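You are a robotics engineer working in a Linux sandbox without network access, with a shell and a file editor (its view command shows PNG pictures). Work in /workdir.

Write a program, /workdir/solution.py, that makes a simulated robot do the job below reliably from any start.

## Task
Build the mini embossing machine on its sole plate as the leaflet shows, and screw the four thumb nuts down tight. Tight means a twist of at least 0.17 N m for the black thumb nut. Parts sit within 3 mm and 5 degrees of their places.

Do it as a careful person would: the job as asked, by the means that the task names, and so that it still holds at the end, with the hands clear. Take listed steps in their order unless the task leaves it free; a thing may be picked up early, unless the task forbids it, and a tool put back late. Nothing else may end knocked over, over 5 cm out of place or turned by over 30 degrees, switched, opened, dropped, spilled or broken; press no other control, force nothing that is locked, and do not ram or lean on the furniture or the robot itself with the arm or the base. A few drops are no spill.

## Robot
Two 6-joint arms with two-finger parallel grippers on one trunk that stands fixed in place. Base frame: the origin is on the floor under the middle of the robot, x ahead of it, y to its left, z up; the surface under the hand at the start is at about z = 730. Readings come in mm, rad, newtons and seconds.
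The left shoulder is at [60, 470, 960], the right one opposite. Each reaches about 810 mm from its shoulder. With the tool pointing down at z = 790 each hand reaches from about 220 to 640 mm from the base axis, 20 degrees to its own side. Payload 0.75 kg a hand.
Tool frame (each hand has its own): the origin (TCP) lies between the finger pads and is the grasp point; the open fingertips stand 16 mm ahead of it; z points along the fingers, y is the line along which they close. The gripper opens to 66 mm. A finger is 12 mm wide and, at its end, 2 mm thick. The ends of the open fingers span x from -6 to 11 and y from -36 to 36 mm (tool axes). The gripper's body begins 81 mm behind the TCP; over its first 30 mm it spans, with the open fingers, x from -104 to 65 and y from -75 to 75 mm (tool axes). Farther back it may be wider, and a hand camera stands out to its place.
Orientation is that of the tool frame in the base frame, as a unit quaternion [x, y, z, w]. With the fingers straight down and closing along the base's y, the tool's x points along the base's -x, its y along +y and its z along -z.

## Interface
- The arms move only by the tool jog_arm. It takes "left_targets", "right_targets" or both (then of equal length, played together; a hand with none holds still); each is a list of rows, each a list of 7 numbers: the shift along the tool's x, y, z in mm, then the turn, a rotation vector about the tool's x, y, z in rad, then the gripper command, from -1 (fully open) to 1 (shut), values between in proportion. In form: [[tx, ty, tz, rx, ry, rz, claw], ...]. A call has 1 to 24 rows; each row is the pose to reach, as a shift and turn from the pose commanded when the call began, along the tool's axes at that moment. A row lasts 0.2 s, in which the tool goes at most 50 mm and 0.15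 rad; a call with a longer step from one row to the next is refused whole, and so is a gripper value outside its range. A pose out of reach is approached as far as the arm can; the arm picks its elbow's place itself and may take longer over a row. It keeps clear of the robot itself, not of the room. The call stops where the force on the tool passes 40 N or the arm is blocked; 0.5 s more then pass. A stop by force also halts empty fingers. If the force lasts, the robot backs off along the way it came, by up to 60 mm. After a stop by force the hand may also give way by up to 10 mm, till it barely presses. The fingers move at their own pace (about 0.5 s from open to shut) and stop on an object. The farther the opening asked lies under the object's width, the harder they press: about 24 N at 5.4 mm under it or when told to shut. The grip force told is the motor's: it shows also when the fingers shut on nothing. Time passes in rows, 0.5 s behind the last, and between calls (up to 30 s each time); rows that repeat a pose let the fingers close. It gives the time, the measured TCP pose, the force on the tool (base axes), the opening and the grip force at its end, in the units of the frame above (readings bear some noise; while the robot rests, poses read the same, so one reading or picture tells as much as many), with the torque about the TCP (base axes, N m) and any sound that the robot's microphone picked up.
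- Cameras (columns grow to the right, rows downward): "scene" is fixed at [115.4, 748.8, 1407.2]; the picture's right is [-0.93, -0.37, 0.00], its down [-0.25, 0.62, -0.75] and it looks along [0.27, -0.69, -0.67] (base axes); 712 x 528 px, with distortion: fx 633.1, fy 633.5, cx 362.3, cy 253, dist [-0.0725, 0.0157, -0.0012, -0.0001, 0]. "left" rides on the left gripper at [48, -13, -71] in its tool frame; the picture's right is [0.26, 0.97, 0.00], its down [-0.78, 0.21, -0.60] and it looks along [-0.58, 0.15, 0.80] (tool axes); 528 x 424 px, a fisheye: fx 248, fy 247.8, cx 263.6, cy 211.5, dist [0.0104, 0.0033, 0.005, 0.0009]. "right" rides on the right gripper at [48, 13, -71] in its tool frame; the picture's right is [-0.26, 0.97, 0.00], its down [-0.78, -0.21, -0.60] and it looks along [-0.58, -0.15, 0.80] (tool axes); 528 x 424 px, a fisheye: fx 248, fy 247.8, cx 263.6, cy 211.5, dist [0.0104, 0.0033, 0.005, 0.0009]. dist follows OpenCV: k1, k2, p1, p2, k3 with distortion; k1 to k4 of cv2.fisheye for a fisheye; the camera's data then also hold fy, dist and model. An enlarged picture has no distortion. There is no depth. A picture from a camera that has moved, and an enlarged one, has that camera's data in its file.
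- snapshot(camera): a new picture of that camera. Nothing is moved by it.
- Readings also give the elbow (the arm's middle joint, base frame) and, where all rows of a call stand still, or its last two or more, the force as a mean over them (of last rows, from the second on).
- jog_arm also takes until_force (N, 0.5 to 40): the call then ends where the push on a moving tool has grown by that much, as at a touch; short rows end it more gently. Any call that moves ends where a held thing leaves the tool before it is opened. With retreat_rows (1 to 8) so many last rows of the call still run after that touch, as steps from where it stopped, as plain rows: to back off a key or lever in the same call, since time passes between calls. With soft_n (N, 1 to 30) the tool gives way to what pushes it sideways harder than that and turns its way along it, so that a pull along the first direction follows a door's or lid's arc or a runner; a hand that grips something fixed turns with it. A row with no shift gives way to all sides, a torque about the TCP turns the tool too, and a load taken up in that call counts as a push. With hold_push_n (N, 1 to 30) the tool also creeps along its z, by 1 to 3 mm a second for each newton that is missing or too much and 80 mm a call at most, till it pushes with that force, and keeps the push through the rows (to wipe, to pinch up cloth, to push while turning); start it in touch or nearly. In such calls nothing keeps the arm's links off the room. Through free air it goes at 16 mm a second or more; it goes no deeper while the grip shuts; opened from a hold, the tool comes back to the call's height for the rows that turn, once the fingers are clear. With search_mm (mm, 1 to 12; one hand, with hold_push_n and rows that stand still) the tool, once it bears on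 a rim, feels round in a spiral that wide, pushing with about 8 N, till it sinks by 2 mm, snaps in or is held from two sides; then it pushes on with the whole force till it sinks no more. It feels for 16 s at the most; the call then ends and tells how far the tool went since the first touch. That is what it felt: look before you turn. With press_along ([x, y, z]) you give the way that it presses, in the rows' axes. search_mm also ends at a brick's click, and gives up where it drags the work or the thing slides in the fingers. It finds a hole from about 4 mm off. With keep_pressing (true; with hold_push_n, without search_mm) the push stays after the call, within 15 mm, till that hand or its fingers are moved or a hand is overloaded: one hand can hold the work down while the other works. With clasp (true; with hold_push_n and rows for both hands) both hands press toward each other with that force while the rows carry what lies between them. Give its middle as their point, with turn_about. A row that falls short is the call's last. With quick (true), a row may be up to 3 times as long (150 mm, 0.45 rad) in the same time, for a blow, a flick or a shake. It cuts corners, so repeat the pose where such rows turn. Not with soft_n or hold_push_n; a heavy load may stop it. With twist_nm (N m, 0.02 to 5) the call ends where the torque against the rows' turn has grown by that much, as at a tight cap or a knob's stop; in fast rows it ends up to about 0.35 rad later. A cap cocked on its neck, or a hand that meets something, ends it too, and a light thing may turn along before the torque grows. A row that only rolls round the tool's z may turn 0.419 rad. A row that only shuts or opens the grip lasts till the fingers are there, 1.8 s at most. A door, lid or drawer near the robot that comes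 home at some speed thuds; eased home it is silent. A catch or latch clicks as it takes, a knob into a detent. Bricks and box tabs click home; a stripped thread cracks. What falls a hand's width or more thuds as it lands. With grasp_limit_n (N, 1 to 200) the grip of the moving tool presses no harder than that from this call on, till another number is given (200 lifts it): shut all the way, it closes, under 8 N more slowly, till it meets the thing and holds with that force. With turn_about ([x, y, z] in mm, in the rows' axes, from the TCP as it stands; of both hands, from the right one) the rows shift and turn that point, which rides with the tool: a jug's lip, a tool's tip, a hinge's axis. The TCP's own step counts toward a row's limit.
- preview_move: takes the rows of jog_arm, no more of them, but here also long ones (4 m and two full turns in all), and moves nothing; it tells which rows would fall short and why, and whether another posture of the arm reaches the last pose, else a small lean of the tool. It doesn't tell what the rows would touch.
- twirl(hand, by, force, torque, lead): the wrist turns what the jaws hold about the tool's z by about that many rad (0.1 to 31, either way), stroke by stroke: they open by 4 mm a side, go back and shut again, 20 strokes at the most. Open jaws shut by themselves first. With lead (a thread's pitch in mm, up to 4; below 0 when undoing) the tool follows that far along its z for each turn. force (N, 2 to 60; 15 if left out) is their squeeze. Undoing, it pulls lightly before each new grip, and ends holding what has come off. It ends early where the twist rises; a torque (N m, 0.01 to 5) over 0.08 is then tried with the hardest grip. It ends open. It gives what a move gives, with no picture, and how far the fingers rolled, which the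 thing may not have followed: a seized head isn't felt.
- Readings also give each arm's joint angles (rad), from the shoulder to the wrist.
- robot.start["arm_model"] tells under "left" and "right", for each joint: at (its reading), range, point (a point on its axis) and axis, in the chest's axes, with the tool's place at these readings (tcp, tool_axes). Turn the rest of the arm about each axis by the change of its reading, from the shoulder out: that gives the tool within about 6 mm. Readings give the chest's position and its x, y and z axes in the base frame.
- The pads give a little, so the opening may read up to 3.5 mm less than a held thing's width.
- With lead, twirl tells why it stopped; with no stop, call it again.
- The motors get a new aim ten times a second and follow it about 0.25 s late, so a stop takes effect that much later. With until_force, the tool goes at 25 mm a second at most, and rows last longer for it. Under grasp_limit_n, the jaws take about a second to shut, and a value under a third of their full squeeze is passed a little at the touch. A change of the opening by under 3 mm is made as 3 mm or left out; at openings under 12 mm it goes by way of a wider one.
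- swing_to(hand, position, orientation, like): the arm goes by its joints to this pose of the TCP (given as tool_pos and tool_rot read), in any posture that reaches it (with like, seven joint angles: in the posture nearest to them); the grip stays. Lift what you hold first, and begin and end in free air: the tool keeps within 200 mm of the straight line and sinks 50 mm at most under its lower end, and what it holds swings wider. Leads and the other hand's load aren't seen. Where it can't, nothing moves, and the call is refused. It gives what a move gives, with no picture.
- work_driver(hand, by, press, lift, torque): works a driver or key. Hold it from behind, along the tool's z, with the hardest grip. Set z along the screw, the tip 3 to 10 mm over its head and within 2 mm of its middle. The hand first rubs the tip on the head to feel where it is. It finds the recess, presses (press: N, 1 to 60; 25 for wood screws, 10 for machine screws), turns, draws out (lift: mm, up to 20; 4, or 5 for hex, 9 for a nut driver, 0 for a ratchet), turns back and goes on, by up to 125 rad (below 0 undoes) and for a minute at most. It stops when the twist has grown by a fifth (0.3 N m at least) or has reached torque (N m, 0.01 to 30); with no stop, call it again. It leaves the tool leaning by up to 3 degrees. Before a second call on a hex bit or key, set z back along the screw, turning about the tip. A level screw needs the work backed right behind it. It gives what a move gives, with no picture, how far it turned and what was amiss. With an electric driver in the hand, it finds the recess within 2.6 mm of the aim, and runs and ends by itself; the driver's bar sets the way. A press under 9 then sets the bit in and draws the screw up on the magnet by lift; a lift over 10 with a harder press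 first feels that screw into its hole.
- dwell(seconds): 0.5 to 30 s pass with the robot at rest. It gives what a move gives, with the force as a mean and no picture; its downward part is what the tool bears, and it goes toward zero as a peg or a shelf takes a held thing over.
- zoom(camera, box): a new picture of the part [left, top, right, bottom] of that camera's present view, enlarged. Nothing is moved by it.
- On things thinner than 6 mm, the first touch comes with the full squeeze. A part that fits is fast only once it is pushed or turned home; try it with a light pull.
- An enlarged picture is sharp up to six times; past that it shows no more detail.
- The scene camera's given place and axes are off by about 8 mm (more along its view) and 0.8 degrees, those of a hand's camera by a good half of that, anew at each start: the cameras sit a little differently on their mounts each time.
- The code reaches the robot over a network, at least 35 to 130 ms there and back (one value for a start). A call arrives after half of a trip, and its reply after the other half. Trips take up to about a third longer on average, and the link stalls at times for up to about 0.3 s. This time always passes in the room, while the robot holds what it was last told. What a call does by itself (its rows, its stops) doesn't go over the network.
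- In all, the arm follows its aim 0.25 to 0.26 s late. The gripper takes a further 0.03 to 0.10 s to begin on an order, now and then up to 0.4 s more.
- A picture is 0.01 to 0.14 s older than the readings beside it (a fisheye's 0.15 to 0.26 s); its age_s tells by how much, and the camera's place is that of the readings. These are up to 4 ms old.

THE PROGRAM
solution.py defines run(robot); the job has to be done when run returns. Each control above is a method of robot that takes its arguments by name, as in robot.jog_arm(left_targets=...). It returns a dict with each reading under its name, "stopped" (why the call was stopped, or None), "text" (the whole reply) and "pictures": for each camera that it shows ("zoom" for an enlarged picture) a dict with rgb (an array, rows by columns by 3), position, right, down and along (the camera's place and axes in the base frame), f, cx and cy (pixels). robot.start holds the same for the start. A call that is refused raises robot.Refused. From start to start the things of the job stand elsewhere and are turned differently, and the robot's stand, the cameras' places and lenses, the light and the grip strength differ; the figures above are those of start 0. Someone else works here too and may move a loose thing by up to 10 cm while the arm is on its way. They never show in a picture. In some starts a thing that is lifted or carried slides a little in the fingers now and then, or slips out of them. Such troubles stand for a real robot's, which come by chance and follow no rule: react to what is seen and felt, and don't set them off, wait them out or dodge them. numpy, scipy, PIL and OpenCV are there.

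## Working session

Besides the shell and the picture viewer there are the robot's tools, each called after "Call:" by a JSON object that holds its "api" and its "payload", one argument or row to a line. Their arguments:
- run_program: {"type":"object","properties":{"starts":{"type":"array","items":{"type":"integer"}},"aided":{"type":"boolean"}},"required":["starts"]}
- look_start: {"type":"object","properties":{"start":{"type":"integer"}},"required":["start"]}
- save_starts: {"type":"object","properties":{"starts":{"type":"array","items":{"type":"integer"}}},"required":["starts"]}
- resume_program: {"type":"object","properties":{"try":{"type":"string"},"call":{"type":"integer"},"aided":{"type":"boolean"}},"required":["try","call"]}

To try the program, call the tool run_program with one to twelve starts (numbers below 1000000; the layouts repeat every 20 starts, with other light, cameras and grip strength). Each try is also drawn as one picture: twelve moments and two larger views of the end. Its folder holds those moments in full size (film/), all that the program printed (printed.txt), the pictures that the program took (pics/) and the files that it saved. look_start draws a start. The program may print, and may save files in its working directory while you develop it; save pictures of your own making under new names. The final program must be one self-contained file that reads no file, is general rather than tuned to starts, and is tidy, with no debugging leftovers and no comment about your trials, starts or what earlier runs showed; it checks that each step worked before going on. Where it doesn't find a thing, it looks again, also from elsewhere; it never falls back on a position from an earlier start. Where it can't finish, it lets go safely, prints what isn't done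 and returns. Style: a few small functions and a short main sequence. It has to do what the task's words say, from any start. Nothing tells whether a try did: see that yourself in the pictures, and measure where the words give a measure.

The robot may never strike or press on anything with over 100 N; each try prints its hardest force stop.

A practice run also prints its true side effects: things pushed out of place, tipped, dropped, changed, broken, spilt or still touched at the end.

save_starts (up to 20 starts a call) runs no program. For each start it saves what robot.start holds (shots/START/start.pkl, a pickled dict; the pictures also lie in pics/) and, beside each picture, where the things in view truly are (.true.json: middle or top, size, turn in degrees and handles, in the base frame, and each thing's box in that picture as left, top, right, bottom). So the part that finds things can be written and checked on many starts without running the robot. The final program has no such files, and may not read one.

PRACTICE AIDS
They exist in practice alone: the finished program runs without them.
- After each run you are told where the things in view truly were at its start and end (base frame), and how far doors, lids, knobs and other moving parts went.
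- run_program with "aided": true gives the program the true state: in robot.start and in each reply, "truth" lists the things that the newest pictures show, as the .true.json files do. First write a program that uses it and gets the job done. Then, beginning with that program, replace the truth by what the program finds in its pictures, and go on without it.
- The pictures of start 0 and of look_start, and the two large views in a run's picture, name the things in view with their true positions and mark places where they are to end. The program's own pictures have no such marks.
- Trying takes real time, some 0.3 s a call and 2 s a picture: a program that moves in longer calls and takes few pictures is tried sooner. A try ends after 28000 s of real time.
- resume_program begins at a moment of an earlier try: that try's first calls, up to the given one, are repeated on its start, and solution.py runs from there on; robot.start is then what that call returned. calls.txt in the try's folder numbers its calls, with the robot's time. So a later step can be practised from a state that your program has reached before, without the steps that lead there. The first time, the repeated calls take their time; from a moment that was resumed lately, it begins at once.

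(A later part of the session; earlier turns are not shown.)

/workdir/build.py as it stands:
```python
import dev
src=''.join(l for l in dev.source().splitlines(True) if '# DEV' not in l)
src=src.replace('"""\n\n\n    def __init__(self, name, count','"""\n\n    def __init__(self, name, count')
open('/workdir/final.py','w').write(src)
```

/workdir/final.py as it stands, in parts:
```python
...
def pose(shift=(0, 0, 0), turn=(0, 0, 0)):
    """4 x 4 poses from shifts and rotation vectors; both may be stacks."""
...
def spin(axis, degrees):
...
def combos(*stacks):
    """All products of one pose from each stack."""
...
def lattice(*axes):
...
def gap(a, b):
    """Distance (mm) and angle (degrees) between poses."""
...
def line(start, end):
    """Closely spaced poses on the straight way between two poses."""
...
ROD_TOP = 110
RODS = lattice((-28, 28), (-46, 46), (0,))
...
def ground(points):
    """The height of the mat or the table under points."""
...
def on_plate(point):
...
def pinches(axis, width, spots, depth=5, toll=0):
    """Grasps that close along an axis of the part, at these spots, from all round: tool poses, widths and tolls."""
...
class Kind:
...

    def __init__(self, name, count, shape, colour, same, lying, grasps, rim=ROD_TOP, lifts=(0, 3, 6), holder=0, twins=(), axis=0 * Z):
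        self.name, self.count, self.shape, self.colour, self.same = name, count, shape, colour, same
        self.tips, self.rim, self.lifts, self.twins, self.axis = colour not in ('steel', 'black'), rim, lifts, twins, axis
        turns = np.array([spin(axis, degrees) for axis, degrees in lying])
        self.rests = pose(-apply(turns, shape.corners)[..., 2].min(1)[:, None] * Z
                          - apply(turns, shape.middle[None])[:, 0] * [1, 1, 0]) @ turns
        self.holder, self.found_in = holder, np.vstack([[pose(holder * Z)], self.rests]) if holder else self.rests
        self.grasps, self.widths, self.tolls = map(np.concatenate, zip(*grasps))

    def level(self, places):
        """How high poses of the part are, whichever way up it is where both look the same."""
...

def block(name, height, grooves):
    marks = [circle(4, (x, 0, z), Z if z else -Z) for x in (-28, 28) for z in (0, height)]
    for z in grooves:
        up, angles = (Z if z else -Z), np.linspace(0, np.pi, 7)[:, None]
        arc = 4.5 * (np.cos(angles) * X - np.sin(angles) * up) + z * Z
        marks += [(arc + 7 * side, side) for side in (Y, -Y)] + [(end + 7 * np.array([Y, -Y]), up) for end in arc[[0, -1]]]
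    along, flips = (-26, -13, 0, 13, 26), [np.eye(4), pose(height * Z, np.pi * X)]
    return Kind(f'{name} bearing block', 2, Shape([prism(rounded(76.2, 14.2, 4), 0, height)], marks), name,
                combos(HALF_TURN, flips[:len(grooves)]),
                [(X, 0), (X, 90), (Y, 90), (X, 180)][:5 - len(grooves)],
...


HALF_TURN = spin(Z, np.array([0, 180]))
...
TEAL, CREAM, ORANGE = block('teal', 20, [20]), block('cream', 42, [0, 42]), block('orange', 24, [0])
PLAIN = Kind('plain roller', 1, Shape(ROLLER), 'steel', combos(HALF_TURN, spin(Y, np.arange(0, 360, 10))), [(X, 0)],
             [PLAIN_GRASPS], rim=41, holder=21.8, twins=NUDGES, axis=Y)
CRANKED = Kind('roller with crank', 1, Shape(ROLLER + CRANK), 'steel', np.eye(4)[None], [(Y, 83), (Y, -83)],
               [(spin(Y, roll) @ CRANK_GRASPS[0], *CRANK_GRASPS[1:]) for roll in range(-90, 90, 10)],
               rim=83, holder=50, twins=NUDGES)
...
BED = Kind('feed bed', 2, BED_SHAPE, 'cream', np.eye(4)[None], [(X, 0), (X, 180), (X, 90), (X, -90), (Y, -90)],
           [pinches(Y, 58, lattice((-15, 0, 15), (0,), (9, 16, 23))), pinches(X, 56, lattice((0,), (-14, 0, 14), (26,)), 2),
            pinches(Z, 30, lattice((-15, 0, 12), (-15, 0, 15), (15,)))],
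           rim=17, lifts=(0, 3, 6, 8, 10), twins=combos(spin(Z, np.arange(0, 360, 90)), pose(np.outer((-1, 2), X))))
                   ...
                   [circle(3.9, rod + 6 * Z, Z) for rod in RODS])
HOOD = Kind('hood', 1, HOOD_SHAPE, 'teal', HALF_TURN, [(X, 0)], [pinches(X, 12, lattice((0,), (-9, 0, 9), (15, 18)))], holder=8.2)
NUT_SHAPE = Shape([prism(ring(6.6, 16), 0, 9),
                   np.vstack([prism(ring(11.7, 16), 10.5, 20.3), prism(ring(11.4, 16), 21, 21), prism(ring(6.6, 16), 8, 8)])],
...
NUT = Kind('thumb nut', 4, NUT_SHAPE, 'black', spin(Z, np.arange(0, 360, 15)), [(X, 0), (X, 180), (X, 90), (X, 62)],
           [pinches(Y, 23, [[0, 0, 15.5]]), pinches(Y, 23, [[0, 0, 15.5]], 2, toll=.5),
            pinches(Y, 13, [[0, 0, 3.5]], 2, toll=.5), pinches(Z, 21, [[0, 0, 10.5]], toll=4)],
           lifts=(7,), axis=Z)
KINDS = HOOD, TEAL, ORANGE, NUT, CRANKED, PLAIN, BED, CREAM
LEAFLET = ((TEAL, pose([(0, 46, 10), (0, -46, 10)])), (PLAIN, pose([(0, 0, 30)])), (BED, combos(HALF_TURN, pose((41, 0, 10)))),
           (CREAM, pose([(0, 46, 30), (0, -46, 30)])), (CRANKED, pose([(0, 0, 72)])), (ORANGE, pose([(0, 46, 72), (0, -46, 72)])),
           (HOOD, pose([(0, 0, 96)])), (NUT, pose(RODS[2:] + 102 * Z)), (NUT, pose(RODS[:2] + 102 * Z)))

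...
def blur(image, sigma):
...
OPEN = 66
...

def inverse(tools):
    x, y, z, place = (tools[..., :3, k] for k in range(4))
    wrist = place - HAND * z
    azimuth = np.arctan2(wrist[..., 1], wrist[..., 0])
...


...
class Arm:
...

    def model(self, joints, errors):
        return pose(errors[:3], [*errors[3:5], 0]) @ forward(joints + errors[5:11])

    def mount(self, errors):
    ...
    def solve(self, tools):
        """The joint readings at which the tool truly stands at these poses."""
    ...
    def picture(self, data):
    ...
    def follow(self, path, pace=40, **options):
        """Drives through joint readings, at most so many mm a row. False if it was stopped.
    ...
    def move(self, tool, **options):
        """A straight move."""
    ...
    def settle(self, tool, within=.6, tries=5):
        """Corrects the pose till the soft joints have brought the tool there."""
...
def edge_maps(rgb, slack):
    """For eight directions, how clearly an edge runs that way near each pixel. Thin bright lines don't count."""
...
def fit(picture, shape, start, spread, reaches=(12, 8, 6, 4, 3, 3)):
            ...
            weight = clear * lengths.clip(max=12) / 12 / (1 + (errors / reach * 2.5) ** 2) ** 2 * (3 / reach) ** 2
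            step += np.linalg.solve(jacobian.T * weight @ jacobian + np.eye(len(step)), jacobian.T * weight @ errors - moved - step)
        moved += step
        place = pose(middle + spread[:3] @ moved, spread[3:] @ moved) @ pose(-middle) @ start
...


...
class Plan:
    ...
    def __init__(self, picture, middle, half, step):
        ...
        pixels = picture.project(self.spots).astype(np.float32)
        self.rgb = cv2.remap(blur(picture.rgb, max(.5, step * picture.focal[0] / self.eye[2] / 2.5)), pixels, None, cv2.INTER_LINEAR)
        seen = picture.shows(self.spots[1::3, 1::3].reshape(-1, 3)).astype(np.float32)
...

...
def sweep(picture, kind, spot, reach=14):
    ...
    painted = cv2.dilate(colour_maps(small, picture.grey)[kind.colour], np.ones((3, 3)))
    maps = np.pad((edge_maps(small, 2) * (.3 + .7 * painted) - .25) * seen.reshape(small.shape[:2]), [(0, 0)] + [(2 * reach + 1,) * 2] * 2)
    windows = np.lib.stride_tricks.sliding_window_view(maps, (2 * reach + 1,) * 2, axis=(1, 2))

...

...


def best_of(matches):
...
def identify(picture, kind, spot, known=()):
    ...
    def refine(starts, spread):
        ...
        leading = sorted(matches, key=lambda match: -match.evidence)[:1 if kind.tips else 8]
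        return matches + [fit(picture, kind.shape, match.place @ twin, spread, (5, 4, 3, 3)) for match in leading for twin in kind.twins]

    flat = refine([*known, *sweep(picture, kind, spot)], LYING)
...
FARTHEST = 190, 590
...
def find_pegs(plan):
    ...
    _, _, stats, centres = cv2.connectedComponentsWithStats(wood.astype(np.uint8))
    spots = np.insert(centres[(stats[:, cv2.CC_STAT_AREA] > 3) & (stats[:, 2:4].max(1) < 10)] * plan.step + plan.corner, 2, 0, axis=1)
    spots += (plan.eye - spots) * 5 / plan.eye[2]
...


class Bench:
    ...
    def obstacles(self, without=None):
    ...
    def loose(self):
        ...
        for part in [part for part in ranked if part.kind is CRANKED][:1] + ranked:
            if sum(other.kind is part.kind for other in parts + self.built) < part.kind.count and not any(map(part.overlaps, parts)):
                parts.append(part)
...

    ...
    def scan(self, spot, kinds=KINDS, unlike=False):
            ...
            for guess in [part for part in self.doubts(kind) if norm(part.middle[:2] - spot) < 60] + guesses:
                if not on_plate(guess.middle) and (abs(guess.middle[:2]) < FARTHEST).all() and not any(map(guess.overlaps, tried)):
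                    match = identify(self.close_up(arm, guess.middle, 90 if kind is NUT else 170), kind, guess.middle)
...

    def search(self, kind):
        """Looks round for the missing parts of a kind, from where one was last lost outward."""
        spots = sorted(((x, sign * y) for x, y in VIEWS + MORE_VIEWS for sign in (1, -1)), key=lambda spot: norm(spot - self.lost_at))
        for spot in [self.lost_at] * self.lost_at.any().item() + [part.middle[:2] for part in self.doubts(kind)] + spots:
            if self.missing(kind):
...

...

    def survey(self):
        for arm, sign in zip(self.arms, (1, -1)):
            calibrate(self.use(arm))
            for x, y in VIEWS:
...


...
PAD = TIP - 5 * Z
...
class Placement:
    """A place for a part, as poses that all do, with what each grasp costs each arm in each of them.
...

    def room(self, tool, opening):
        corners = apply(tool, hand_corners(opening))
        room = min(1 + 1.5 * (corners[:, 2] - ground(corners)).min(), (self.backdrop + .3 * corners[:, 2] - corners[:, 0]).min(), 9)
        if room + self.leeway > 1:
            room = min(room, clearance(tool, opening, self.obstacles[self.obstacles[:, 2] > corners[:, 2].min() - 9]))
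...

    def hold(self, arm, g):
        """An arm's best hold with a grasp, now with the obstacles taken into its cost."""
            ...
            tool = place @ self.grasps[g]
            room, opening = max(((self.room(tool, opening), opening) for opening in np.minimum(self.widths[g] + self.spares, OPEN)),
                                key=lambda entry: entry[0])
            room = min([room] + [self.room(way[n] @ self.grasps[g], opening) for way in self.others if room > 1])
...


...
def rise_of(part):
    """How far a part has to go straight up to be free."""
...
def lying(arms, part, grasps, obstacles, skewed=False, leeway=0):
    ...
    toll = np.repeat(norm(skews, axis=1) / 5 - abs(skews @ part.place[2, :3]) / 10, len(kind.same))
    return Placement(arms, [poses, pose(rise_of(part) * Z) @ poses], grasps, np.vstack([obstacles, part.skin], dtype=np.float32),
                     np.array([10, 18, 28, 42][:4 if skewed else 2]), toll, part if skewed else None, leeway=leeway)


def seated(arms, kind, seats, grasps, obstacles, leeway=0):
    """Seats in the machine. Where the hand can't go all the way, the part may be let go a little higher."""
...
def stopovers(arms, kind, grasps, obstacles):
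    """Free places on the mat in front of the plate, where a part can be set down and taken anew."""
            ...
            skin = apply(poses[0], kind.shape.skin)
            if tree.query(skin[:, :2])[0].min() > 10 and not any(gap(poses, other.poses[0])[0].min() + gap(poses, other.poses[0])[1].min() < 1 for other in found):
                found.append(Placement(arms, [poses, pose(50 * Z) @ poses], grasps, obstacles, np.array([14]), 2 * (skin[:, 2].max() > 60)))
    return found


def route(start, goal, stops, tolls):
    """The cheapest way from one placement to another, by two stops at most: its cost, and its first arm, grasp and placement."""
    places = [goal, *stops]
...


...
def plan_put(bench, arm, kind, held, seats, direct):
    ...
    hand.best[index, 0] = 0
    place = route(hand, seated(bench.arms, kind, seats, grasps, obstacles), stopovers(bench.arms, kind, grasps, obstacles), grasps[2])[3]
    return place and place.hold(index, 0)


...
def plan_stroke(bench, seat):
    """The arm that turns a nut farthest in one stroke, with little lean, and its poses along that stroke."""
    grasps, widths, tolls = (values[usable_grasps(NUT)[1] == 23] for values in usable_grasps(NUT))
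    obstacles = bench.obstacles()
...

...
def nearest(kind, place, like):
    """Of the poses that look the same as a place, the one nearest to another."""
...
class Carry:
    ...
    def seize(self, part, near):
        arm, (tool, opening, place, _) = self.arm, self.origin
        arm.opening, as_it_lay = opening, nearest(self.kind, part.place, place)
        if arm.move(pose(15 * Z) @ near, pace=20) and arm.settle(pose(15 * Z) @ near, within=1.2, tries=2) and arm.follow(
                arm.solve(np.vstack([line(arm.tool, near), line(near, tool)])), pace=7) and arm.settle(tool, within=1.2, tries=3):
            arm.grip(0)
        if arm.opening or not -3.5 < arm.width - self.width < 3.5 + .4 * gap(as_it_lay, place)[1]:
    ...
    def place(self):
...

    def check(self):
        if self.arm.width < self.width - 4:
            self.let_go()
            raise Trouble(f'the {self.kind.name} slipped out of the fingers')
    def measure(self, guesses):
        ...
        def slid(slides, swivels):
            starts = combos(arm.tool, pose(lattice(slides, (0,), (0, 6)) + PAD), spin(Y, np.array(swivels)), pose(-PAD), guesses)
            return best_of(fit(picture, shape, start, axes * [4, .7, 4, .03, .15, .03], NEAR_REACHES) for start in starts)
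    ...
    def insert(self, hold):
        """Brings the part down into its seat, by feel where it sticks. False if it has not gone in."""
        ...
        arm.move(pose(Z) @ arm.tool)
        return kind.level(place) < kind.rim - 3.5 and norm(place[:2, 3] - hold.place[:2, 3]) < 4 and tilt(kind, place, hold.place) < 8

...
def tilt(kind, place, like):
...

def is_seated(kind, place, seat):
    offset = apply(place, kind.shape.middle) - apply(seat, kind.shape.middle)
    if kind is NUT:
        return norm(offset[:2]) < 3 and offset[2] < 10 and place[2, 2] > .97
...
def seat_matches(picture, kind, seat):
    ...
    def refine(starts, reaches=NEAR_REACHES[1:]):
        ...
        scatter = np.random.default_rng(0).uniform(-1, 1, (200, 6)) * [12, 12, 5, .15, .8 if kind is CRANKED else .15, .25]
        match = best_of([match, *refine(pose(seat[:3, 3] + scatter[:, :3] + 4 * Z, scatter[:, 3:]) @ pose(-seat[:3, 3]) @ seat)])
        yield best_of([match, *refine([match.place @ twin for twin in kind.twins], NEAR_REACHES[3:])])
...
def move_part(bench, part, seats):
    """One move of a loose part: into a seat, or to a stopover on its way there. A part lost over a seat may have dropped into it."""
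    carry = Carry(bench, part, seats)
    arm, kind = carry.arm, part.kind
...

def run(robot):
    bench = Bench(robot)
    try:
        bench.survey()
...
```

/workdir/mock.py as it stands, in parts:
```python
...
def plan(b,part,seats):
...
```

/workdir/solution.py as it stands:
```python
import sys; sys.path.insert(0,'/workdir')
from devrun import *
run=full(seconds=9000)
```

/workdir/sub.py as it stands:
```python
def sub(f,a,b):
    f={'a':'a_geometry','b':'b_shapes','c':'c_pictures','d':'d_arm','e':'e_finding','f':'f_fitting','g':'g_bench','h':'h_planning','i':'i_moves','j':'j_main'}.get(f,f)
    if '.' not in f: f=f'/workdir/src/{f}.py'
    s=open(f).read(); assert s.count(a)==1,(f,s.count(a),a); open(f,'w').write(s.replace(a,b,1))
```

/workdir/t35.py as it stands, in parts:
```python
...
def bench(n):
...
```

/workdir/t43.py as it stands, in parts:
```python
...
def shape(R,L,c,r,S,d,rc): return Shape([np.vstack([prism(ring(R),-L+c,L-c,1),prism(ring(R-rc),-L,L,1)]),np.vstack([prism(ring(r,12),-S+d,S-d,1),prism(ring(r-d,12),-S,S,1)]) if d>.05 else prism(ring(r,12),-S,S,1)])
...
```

```bash
cd /workdir && export OPENBLAS_NUM_THREADS=1 && cp -r src src_034 && cat > /tmp/tidy1.py <<'EOF'
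import sys; sys.path.insert(0,'/workdir')
from sub import sub
sub('b',"grasps, rim=ROD_TOP, lifts=(0, 3, 6), holder=0, twins=(), axis=0 * Z):","grasps,\n                 rim=ROD_TOP, lifts=(0, 3, 6), holder=0, twins=(), axis=0 * Z):")
sub('b',"HALF_TURN, [(X, 0)], [pinches(X, 12,","HALF_TURN, [(X, 0)],\n            [pinches(X, 12,")
sub('b',"""LEAFLET = ((TEAL, pose([(0, 46, 10), (0, -46, 10)])), (PLAIN, pose([(0, 0, 30)])), (BED, combos(HALF_TURN, pose((41, 0, 10)))),
           (CREAM, pose([(0, 46, 30), (0, -46, 30)])), (CRANKED, pose([(0, 0, 72)])), (ORANGE, pose([(0, 46, 72), (0, -46, 72)])),
           (HOOD, pose([(0, 0, 96)])), (NUT, pose(RODS[2:] + 102 * Z)), (NUT, pose(RODS[:2] + 102 * Z)))""",
"""# The leaflet's steps in their order, each with its seats. The far nuts go on before the near ones.
LEAFLET = ((TEAL, pose([(0, 46, 10), (0, -46, 10)])),
           (PLAIN, pose([(0, 0, 30)])),
           (BED, combos(HALF_TURN, pose((41, 0, 10)))),
           (CREAM, pose([(0, 46, 30), (0, -46, 30)])),
           (CRANKED, pose([(0, 0, 72)])),
           (ORANGE, pose([(0, 46, 72), (0, -46, 72)])),
           (HOOD, pose([(0, 0, 96)])),
           (NUT, pose(RODS[2:] + 102 * Z)),
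           (NUT, pose(RODS[:2] + 102 * Z)))""")
sub('f',"+ np.eye(len(step)), jacobian.T * weight @ errors - moved - step)","+ np.eye(len(step)),\n                                    jacobian.T * weight @ errors - moved - step)")
sub('f',"        self.rgb = cv2.remap(blur(picture.rgb, max(.5, step * picture.focal[0] / self.eye[2] / 2.5)), pixels, None, cv2.INTER_LINEAR)",
"        smooth = blur(picture.rgb, max(.5, step * picture.focal[0] / self.eye[2] / 2.5))\n        self.rgb = cv2.remap(smooth, pixels, None, cv2.INTER_LINEAR)")
sub('f',"    maps = np.pad((edge_maps(small, 2) * (.3 + .7 * painted) - .25) * seen.reshape(small.shape[:2]), [(0, 0)] + [(2 * reach + 1,) * 2] * 2)",
"    maps = (edge_maps(small, 2) * (.3 + .7 * painted) - .25) * seen.reshape(small.shape[:2])\n    maps = np.pad(maps, [(0, 0)] + [(2 * reach + 1,) * 2] * 2)")
sub('f',"spread, (5, 4, 3, 3)) for match in leading for twin","spread, (5, 4, 3, 3))\n                          for match in leading for twin")
sub('g',"    spots = np.insert(centres[(stats[:, cv2.CC_STAT_AREA] > 3) & (stats[:, 2:4].max(1) < 10)] * plan.step + plan.corner, 2, 0, axis=1)",
"    small = (stats[:, cv2.CC_STAT_AREA] > 3) & (stats[:, 2:4].max(1) < 10)\n    spots = np.insert(centres[small] * plan.step + plan.corner, 2, 0, axis=1)")
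sub('g',"            if sum(other.kind is part.kind for other in parts + self.built) < part.kind.count and not any(map(part.overlaps, parts)):",
"            known = sum(other.kind is part.kind for other in parts + self.built)\n            if known < part.kind.count and not any(map(part.overlaps, parts)):")
sub('g',"                if not on_plate(guess.middle) and (abs(guess.middle[:2]) < FARTHEST).all() and not any(map(guess.overlaps, tried)):",
"                possible = not on_plate(guess.middle) and (abs(guess.middle[:2]) < FARTHEST).all()\n                if possible and not any(map(guess.overlaps, tried)):")
sub('g',"for sign in (1, -1)), key=lambda spot: norm(spot - self.lost_at))","for sign in (1, -1)),\n                       key=lambda spot: norm(spot - self.lost_at))")
sub('h',"        room = min(1 + 1.5 * (corners[:, 2] - ground(corners)).min(), (self.backdrop + .3 * corners[:, 2] - corners[:, 0]).min(), 9)",
"        room = min(1 + 1.5 * (corners[:, 2] - ground(corners)).min(),\n                   (self.backdrop + .3 * corners[:, 2] - corners[:, 0]).min(), 9)")
sub('h',"    def room(self, tool, opening):\n","    def room(self, tool, opening):\n        \"\"\"How far the hand is from the ground, from the leaflet that stands behind the board, and from the obstacles.\"\"\"\n")
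sub('h',"""            room, opening = max(((self.room(tool, opening), opening) for opening in np.minimum(self.widths[g] + self.spares, OPEN)),
                                key=lambda entry: entry[0])""","""            openings = np.minimum(self.widths[g] + self.spares, OPEN)
            room, opening = max(((self.room(tool, opening), opening) for opening in openings), key=lambda entry: entry[0])""")
sub('h',"""    return Placement(arms, [poses, pose(rise_of(part) * Z) @ poses], grasps, np.vstack([obstacles, part.skin], dtype=np.float32),
""","""    obstacles = np.vstack([obstacles, part.skin], dtype=np.float32)
    return Placement(arms, [poses, pose(rise_of(part) * Z) @ poses], grasps, obstacles,
""")
sub('h',"""            if tree.query(skin[:, :2])[0].min() > 10 and not any(gap(poses, other.poses[0])[0].min() + gap(poses, other.poses[0])[1].min() < 1 for other in found):
                found.append(Placement(arms, [poses, pose(50 * Z) @ poses], grasps, obstacles, np.array([14]), 2 * (skin[:, 2].max() > 60)))""",
"""            new = all(np.min(gap(poses, other.poses[0]), axis=1).sum() >= 1 for other in found)
            if new and tree.query(skin[:, :2])[0].min() > 10:
                toll = 2 * (skin[:, 2].max() > 60)
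                found.append(Placement(arms, [poses, pose(50 * Z) @ poses], grasps, obstacles, np.array([14]), toll))""")
sub('h','''by two stops at most: its cost, and its first arm, grasp and placement."""''','''by two stops at most.\n    Gives its cost, and its first arm, grasp and placement."""''')
sub('h',"    place = route(hand, seated(bench.arms, kind, seats, grasps, obstacles), stopovers(bench.arms, kind, grasps, obstacles), grasps[2])[3]",
"    goal = seated(bench.arms, kind, seats, grasps, obstacles)\n    place = route(hand, goal, stopovers(bench.arms, kind, grasps, obstacles), grasps[2])[3]")
sub('h',"grasps, widths, tolls = (values[usable","grasps, _, tolls = (values[usable")
sub('i',"""        arm, (tool, opening, place, _) = self.arm, self.origin
        arm.opening, as_it_lay = opening, nearest(self.kind, part.place, place)
        if arm.move(pose(15 * Z) @ near, pace=20) and arm.settle(pose(15 * Z) @ near, within=1.2, tries=2) and arm.follow(
                arm.solve(np.vstack([line(arm.tool, near), line(near, tool)])), pace=7) and arm.settle(tool, within=1.2, tries=3):
""","""        \"\"\"Goes in by way of a near pose, shuts the fingers on the part and lifts it.\"\"\"
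        arm, (tool, opening, place, _) = self.arm, self.origin
        arm.opening, as_it_lay = opening, nearest(self.kind, part.place, place)
        if (arm.move(pose(15 * Z) @ near, pace=20) and arm.settle(pose(15 * Z) @ near, within=1.2, tries=2)
                and arm.follow(arm.solve(np.vstack([line(arm.tool, near), line(near, tool)])), pace=7)
                and arm.settle(tool, within=1.2, tries=3)):
""")
sub('i',"            starts = combos(arm.tool, pose(lattice(slides, (0,), (0, 6)) + PAD), spin(Y, np.array(swivels)), pose(-PAD), guesses)",
"            shifts = pose(lattice(slides, (0,), (0, 6)) + PAD)\n            starts = combos(arm.tool, shifts, spin(Y, np.array(swivels)), pose(-PAD), guesses)")
sub('i',"        return kind.level(place) < kind.rim - 3.5 and norm(place[:2, 3] - hold.place[:2, 3]) < 4 and tilt(kind, place, hold.place) < 8",
"        sunk = kind.level(place) < kind.rim - 3.5\n        return sunk and norm(place[:2, 3] - hold.place[:2, 3]) < 4 and tilt(kind, place, hold.place) < 8")
sub('i',"        match = best_of([match, *refine(pose(seat[:3, 3] + scatter[:, :3] + 4 * Z, scatter[:, 3:]) @ pose(-seat[:3, 3]) @ seat)])",
"        askew = pose(seat[:3, 3] + scatter[:, :3] + 4 * Z, scatter[:, 3:]) @ pose(-seat[:3, 3]) @ seat\n        match = best_of([match, *refine(askew)])")
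sub('i','''on its way there. A part lost over a seat may have dropped into it."""''','''on its way there.\n    A part that is lost over a seat may have dropped into it."""''')
sub('j',"def run(robot):\n",'def run(robot):\n    """Finds the parts, builds them in as the leaflet shows, and takes the hands away."""\n')
sub('g',"    def survey(self):\n",'    def survey(self):\n        """Calibrates both arms and finds all parts."""\n')
sub('d',"def inverse(tools):\n",'def inverse(tools):\n    """The joint angles that give tool poses."""\n')
sub('d',"    def model(self, joints, errors):\n",'    def model(self, joints, errors):\n        """The true tool poses at joint readings, given the calibration\'s numbers."""\n')
sub('i',"    def check(self):\n",'    def check(self):\n        """Makes sure that the part is still in the fingers."""\n')
sub('i',"def is_seated(kind, place, seat):\n",'def is_seated(kind, place, seat):\n    """Whether a part is in its seat. For a nut it is enough to stand on its rod."""\n')
sub('b',"def block(name, height, grooves):\n",'def block(name, height, grooves):\n    """A bearing block with two holes for the rods and a half-round groove at each of these heights."""\n')
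EOF
python3 /tmp/tidy1.py && python3 dev.py && python3 build.py && python3 lint.py | grep -v 'no doc' && awk 'length($0)>128' final.py; sed -n 183,192p final.py; timeout 500 python3 mock.py 3 10 2>&1 | tail -12
```

```text
long fit_grid 30
1729 lines; DEV False False
    On its way down into the machine it first meets something at the rim's height. It may be let go at the lifts
    over its seat. It may lie in a holder of that height. Twins are poses that look much alike, and a round part has an axis."""

    def __init__(self, name, count, shape, colour, same, lying, grasps,
                 rim=ROD_TOP, lifts=(0, 3, 6), holder=0, twins=(), axis=0 * Z):
        self.name, self.count, self.shape, self.colour, self.same = name, count, shape, colour, same
        self.tips, self.rim, self.lifts, self.twins, self.axis = colour not in ('steel', 'black'), rim, lifts, twins, axis
        turns = np.array([spin(axis, degrees) for axis, degrees in lying])
        self.rests = pose(-apply(turns, shape.corners)[..., 2].min(1)[:, None] * Z
                          - apply(turns, shape.middle[None])[:, 0] * [1, 1, 0]) @ turns
3 built 15 moves 20 calls 661 sim 1049 cpu 34 {'feed b hand': (36, -1.2)}
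10 built 15 moves 16 calls 558 sim 893 cpu 17 {'feed b hand': (22, -1.5)}
```

```bash
cd /workdir && cp final.py solution.py && cp final.py final_035.py && cp -r src src_035
```

```text
(no output)
```

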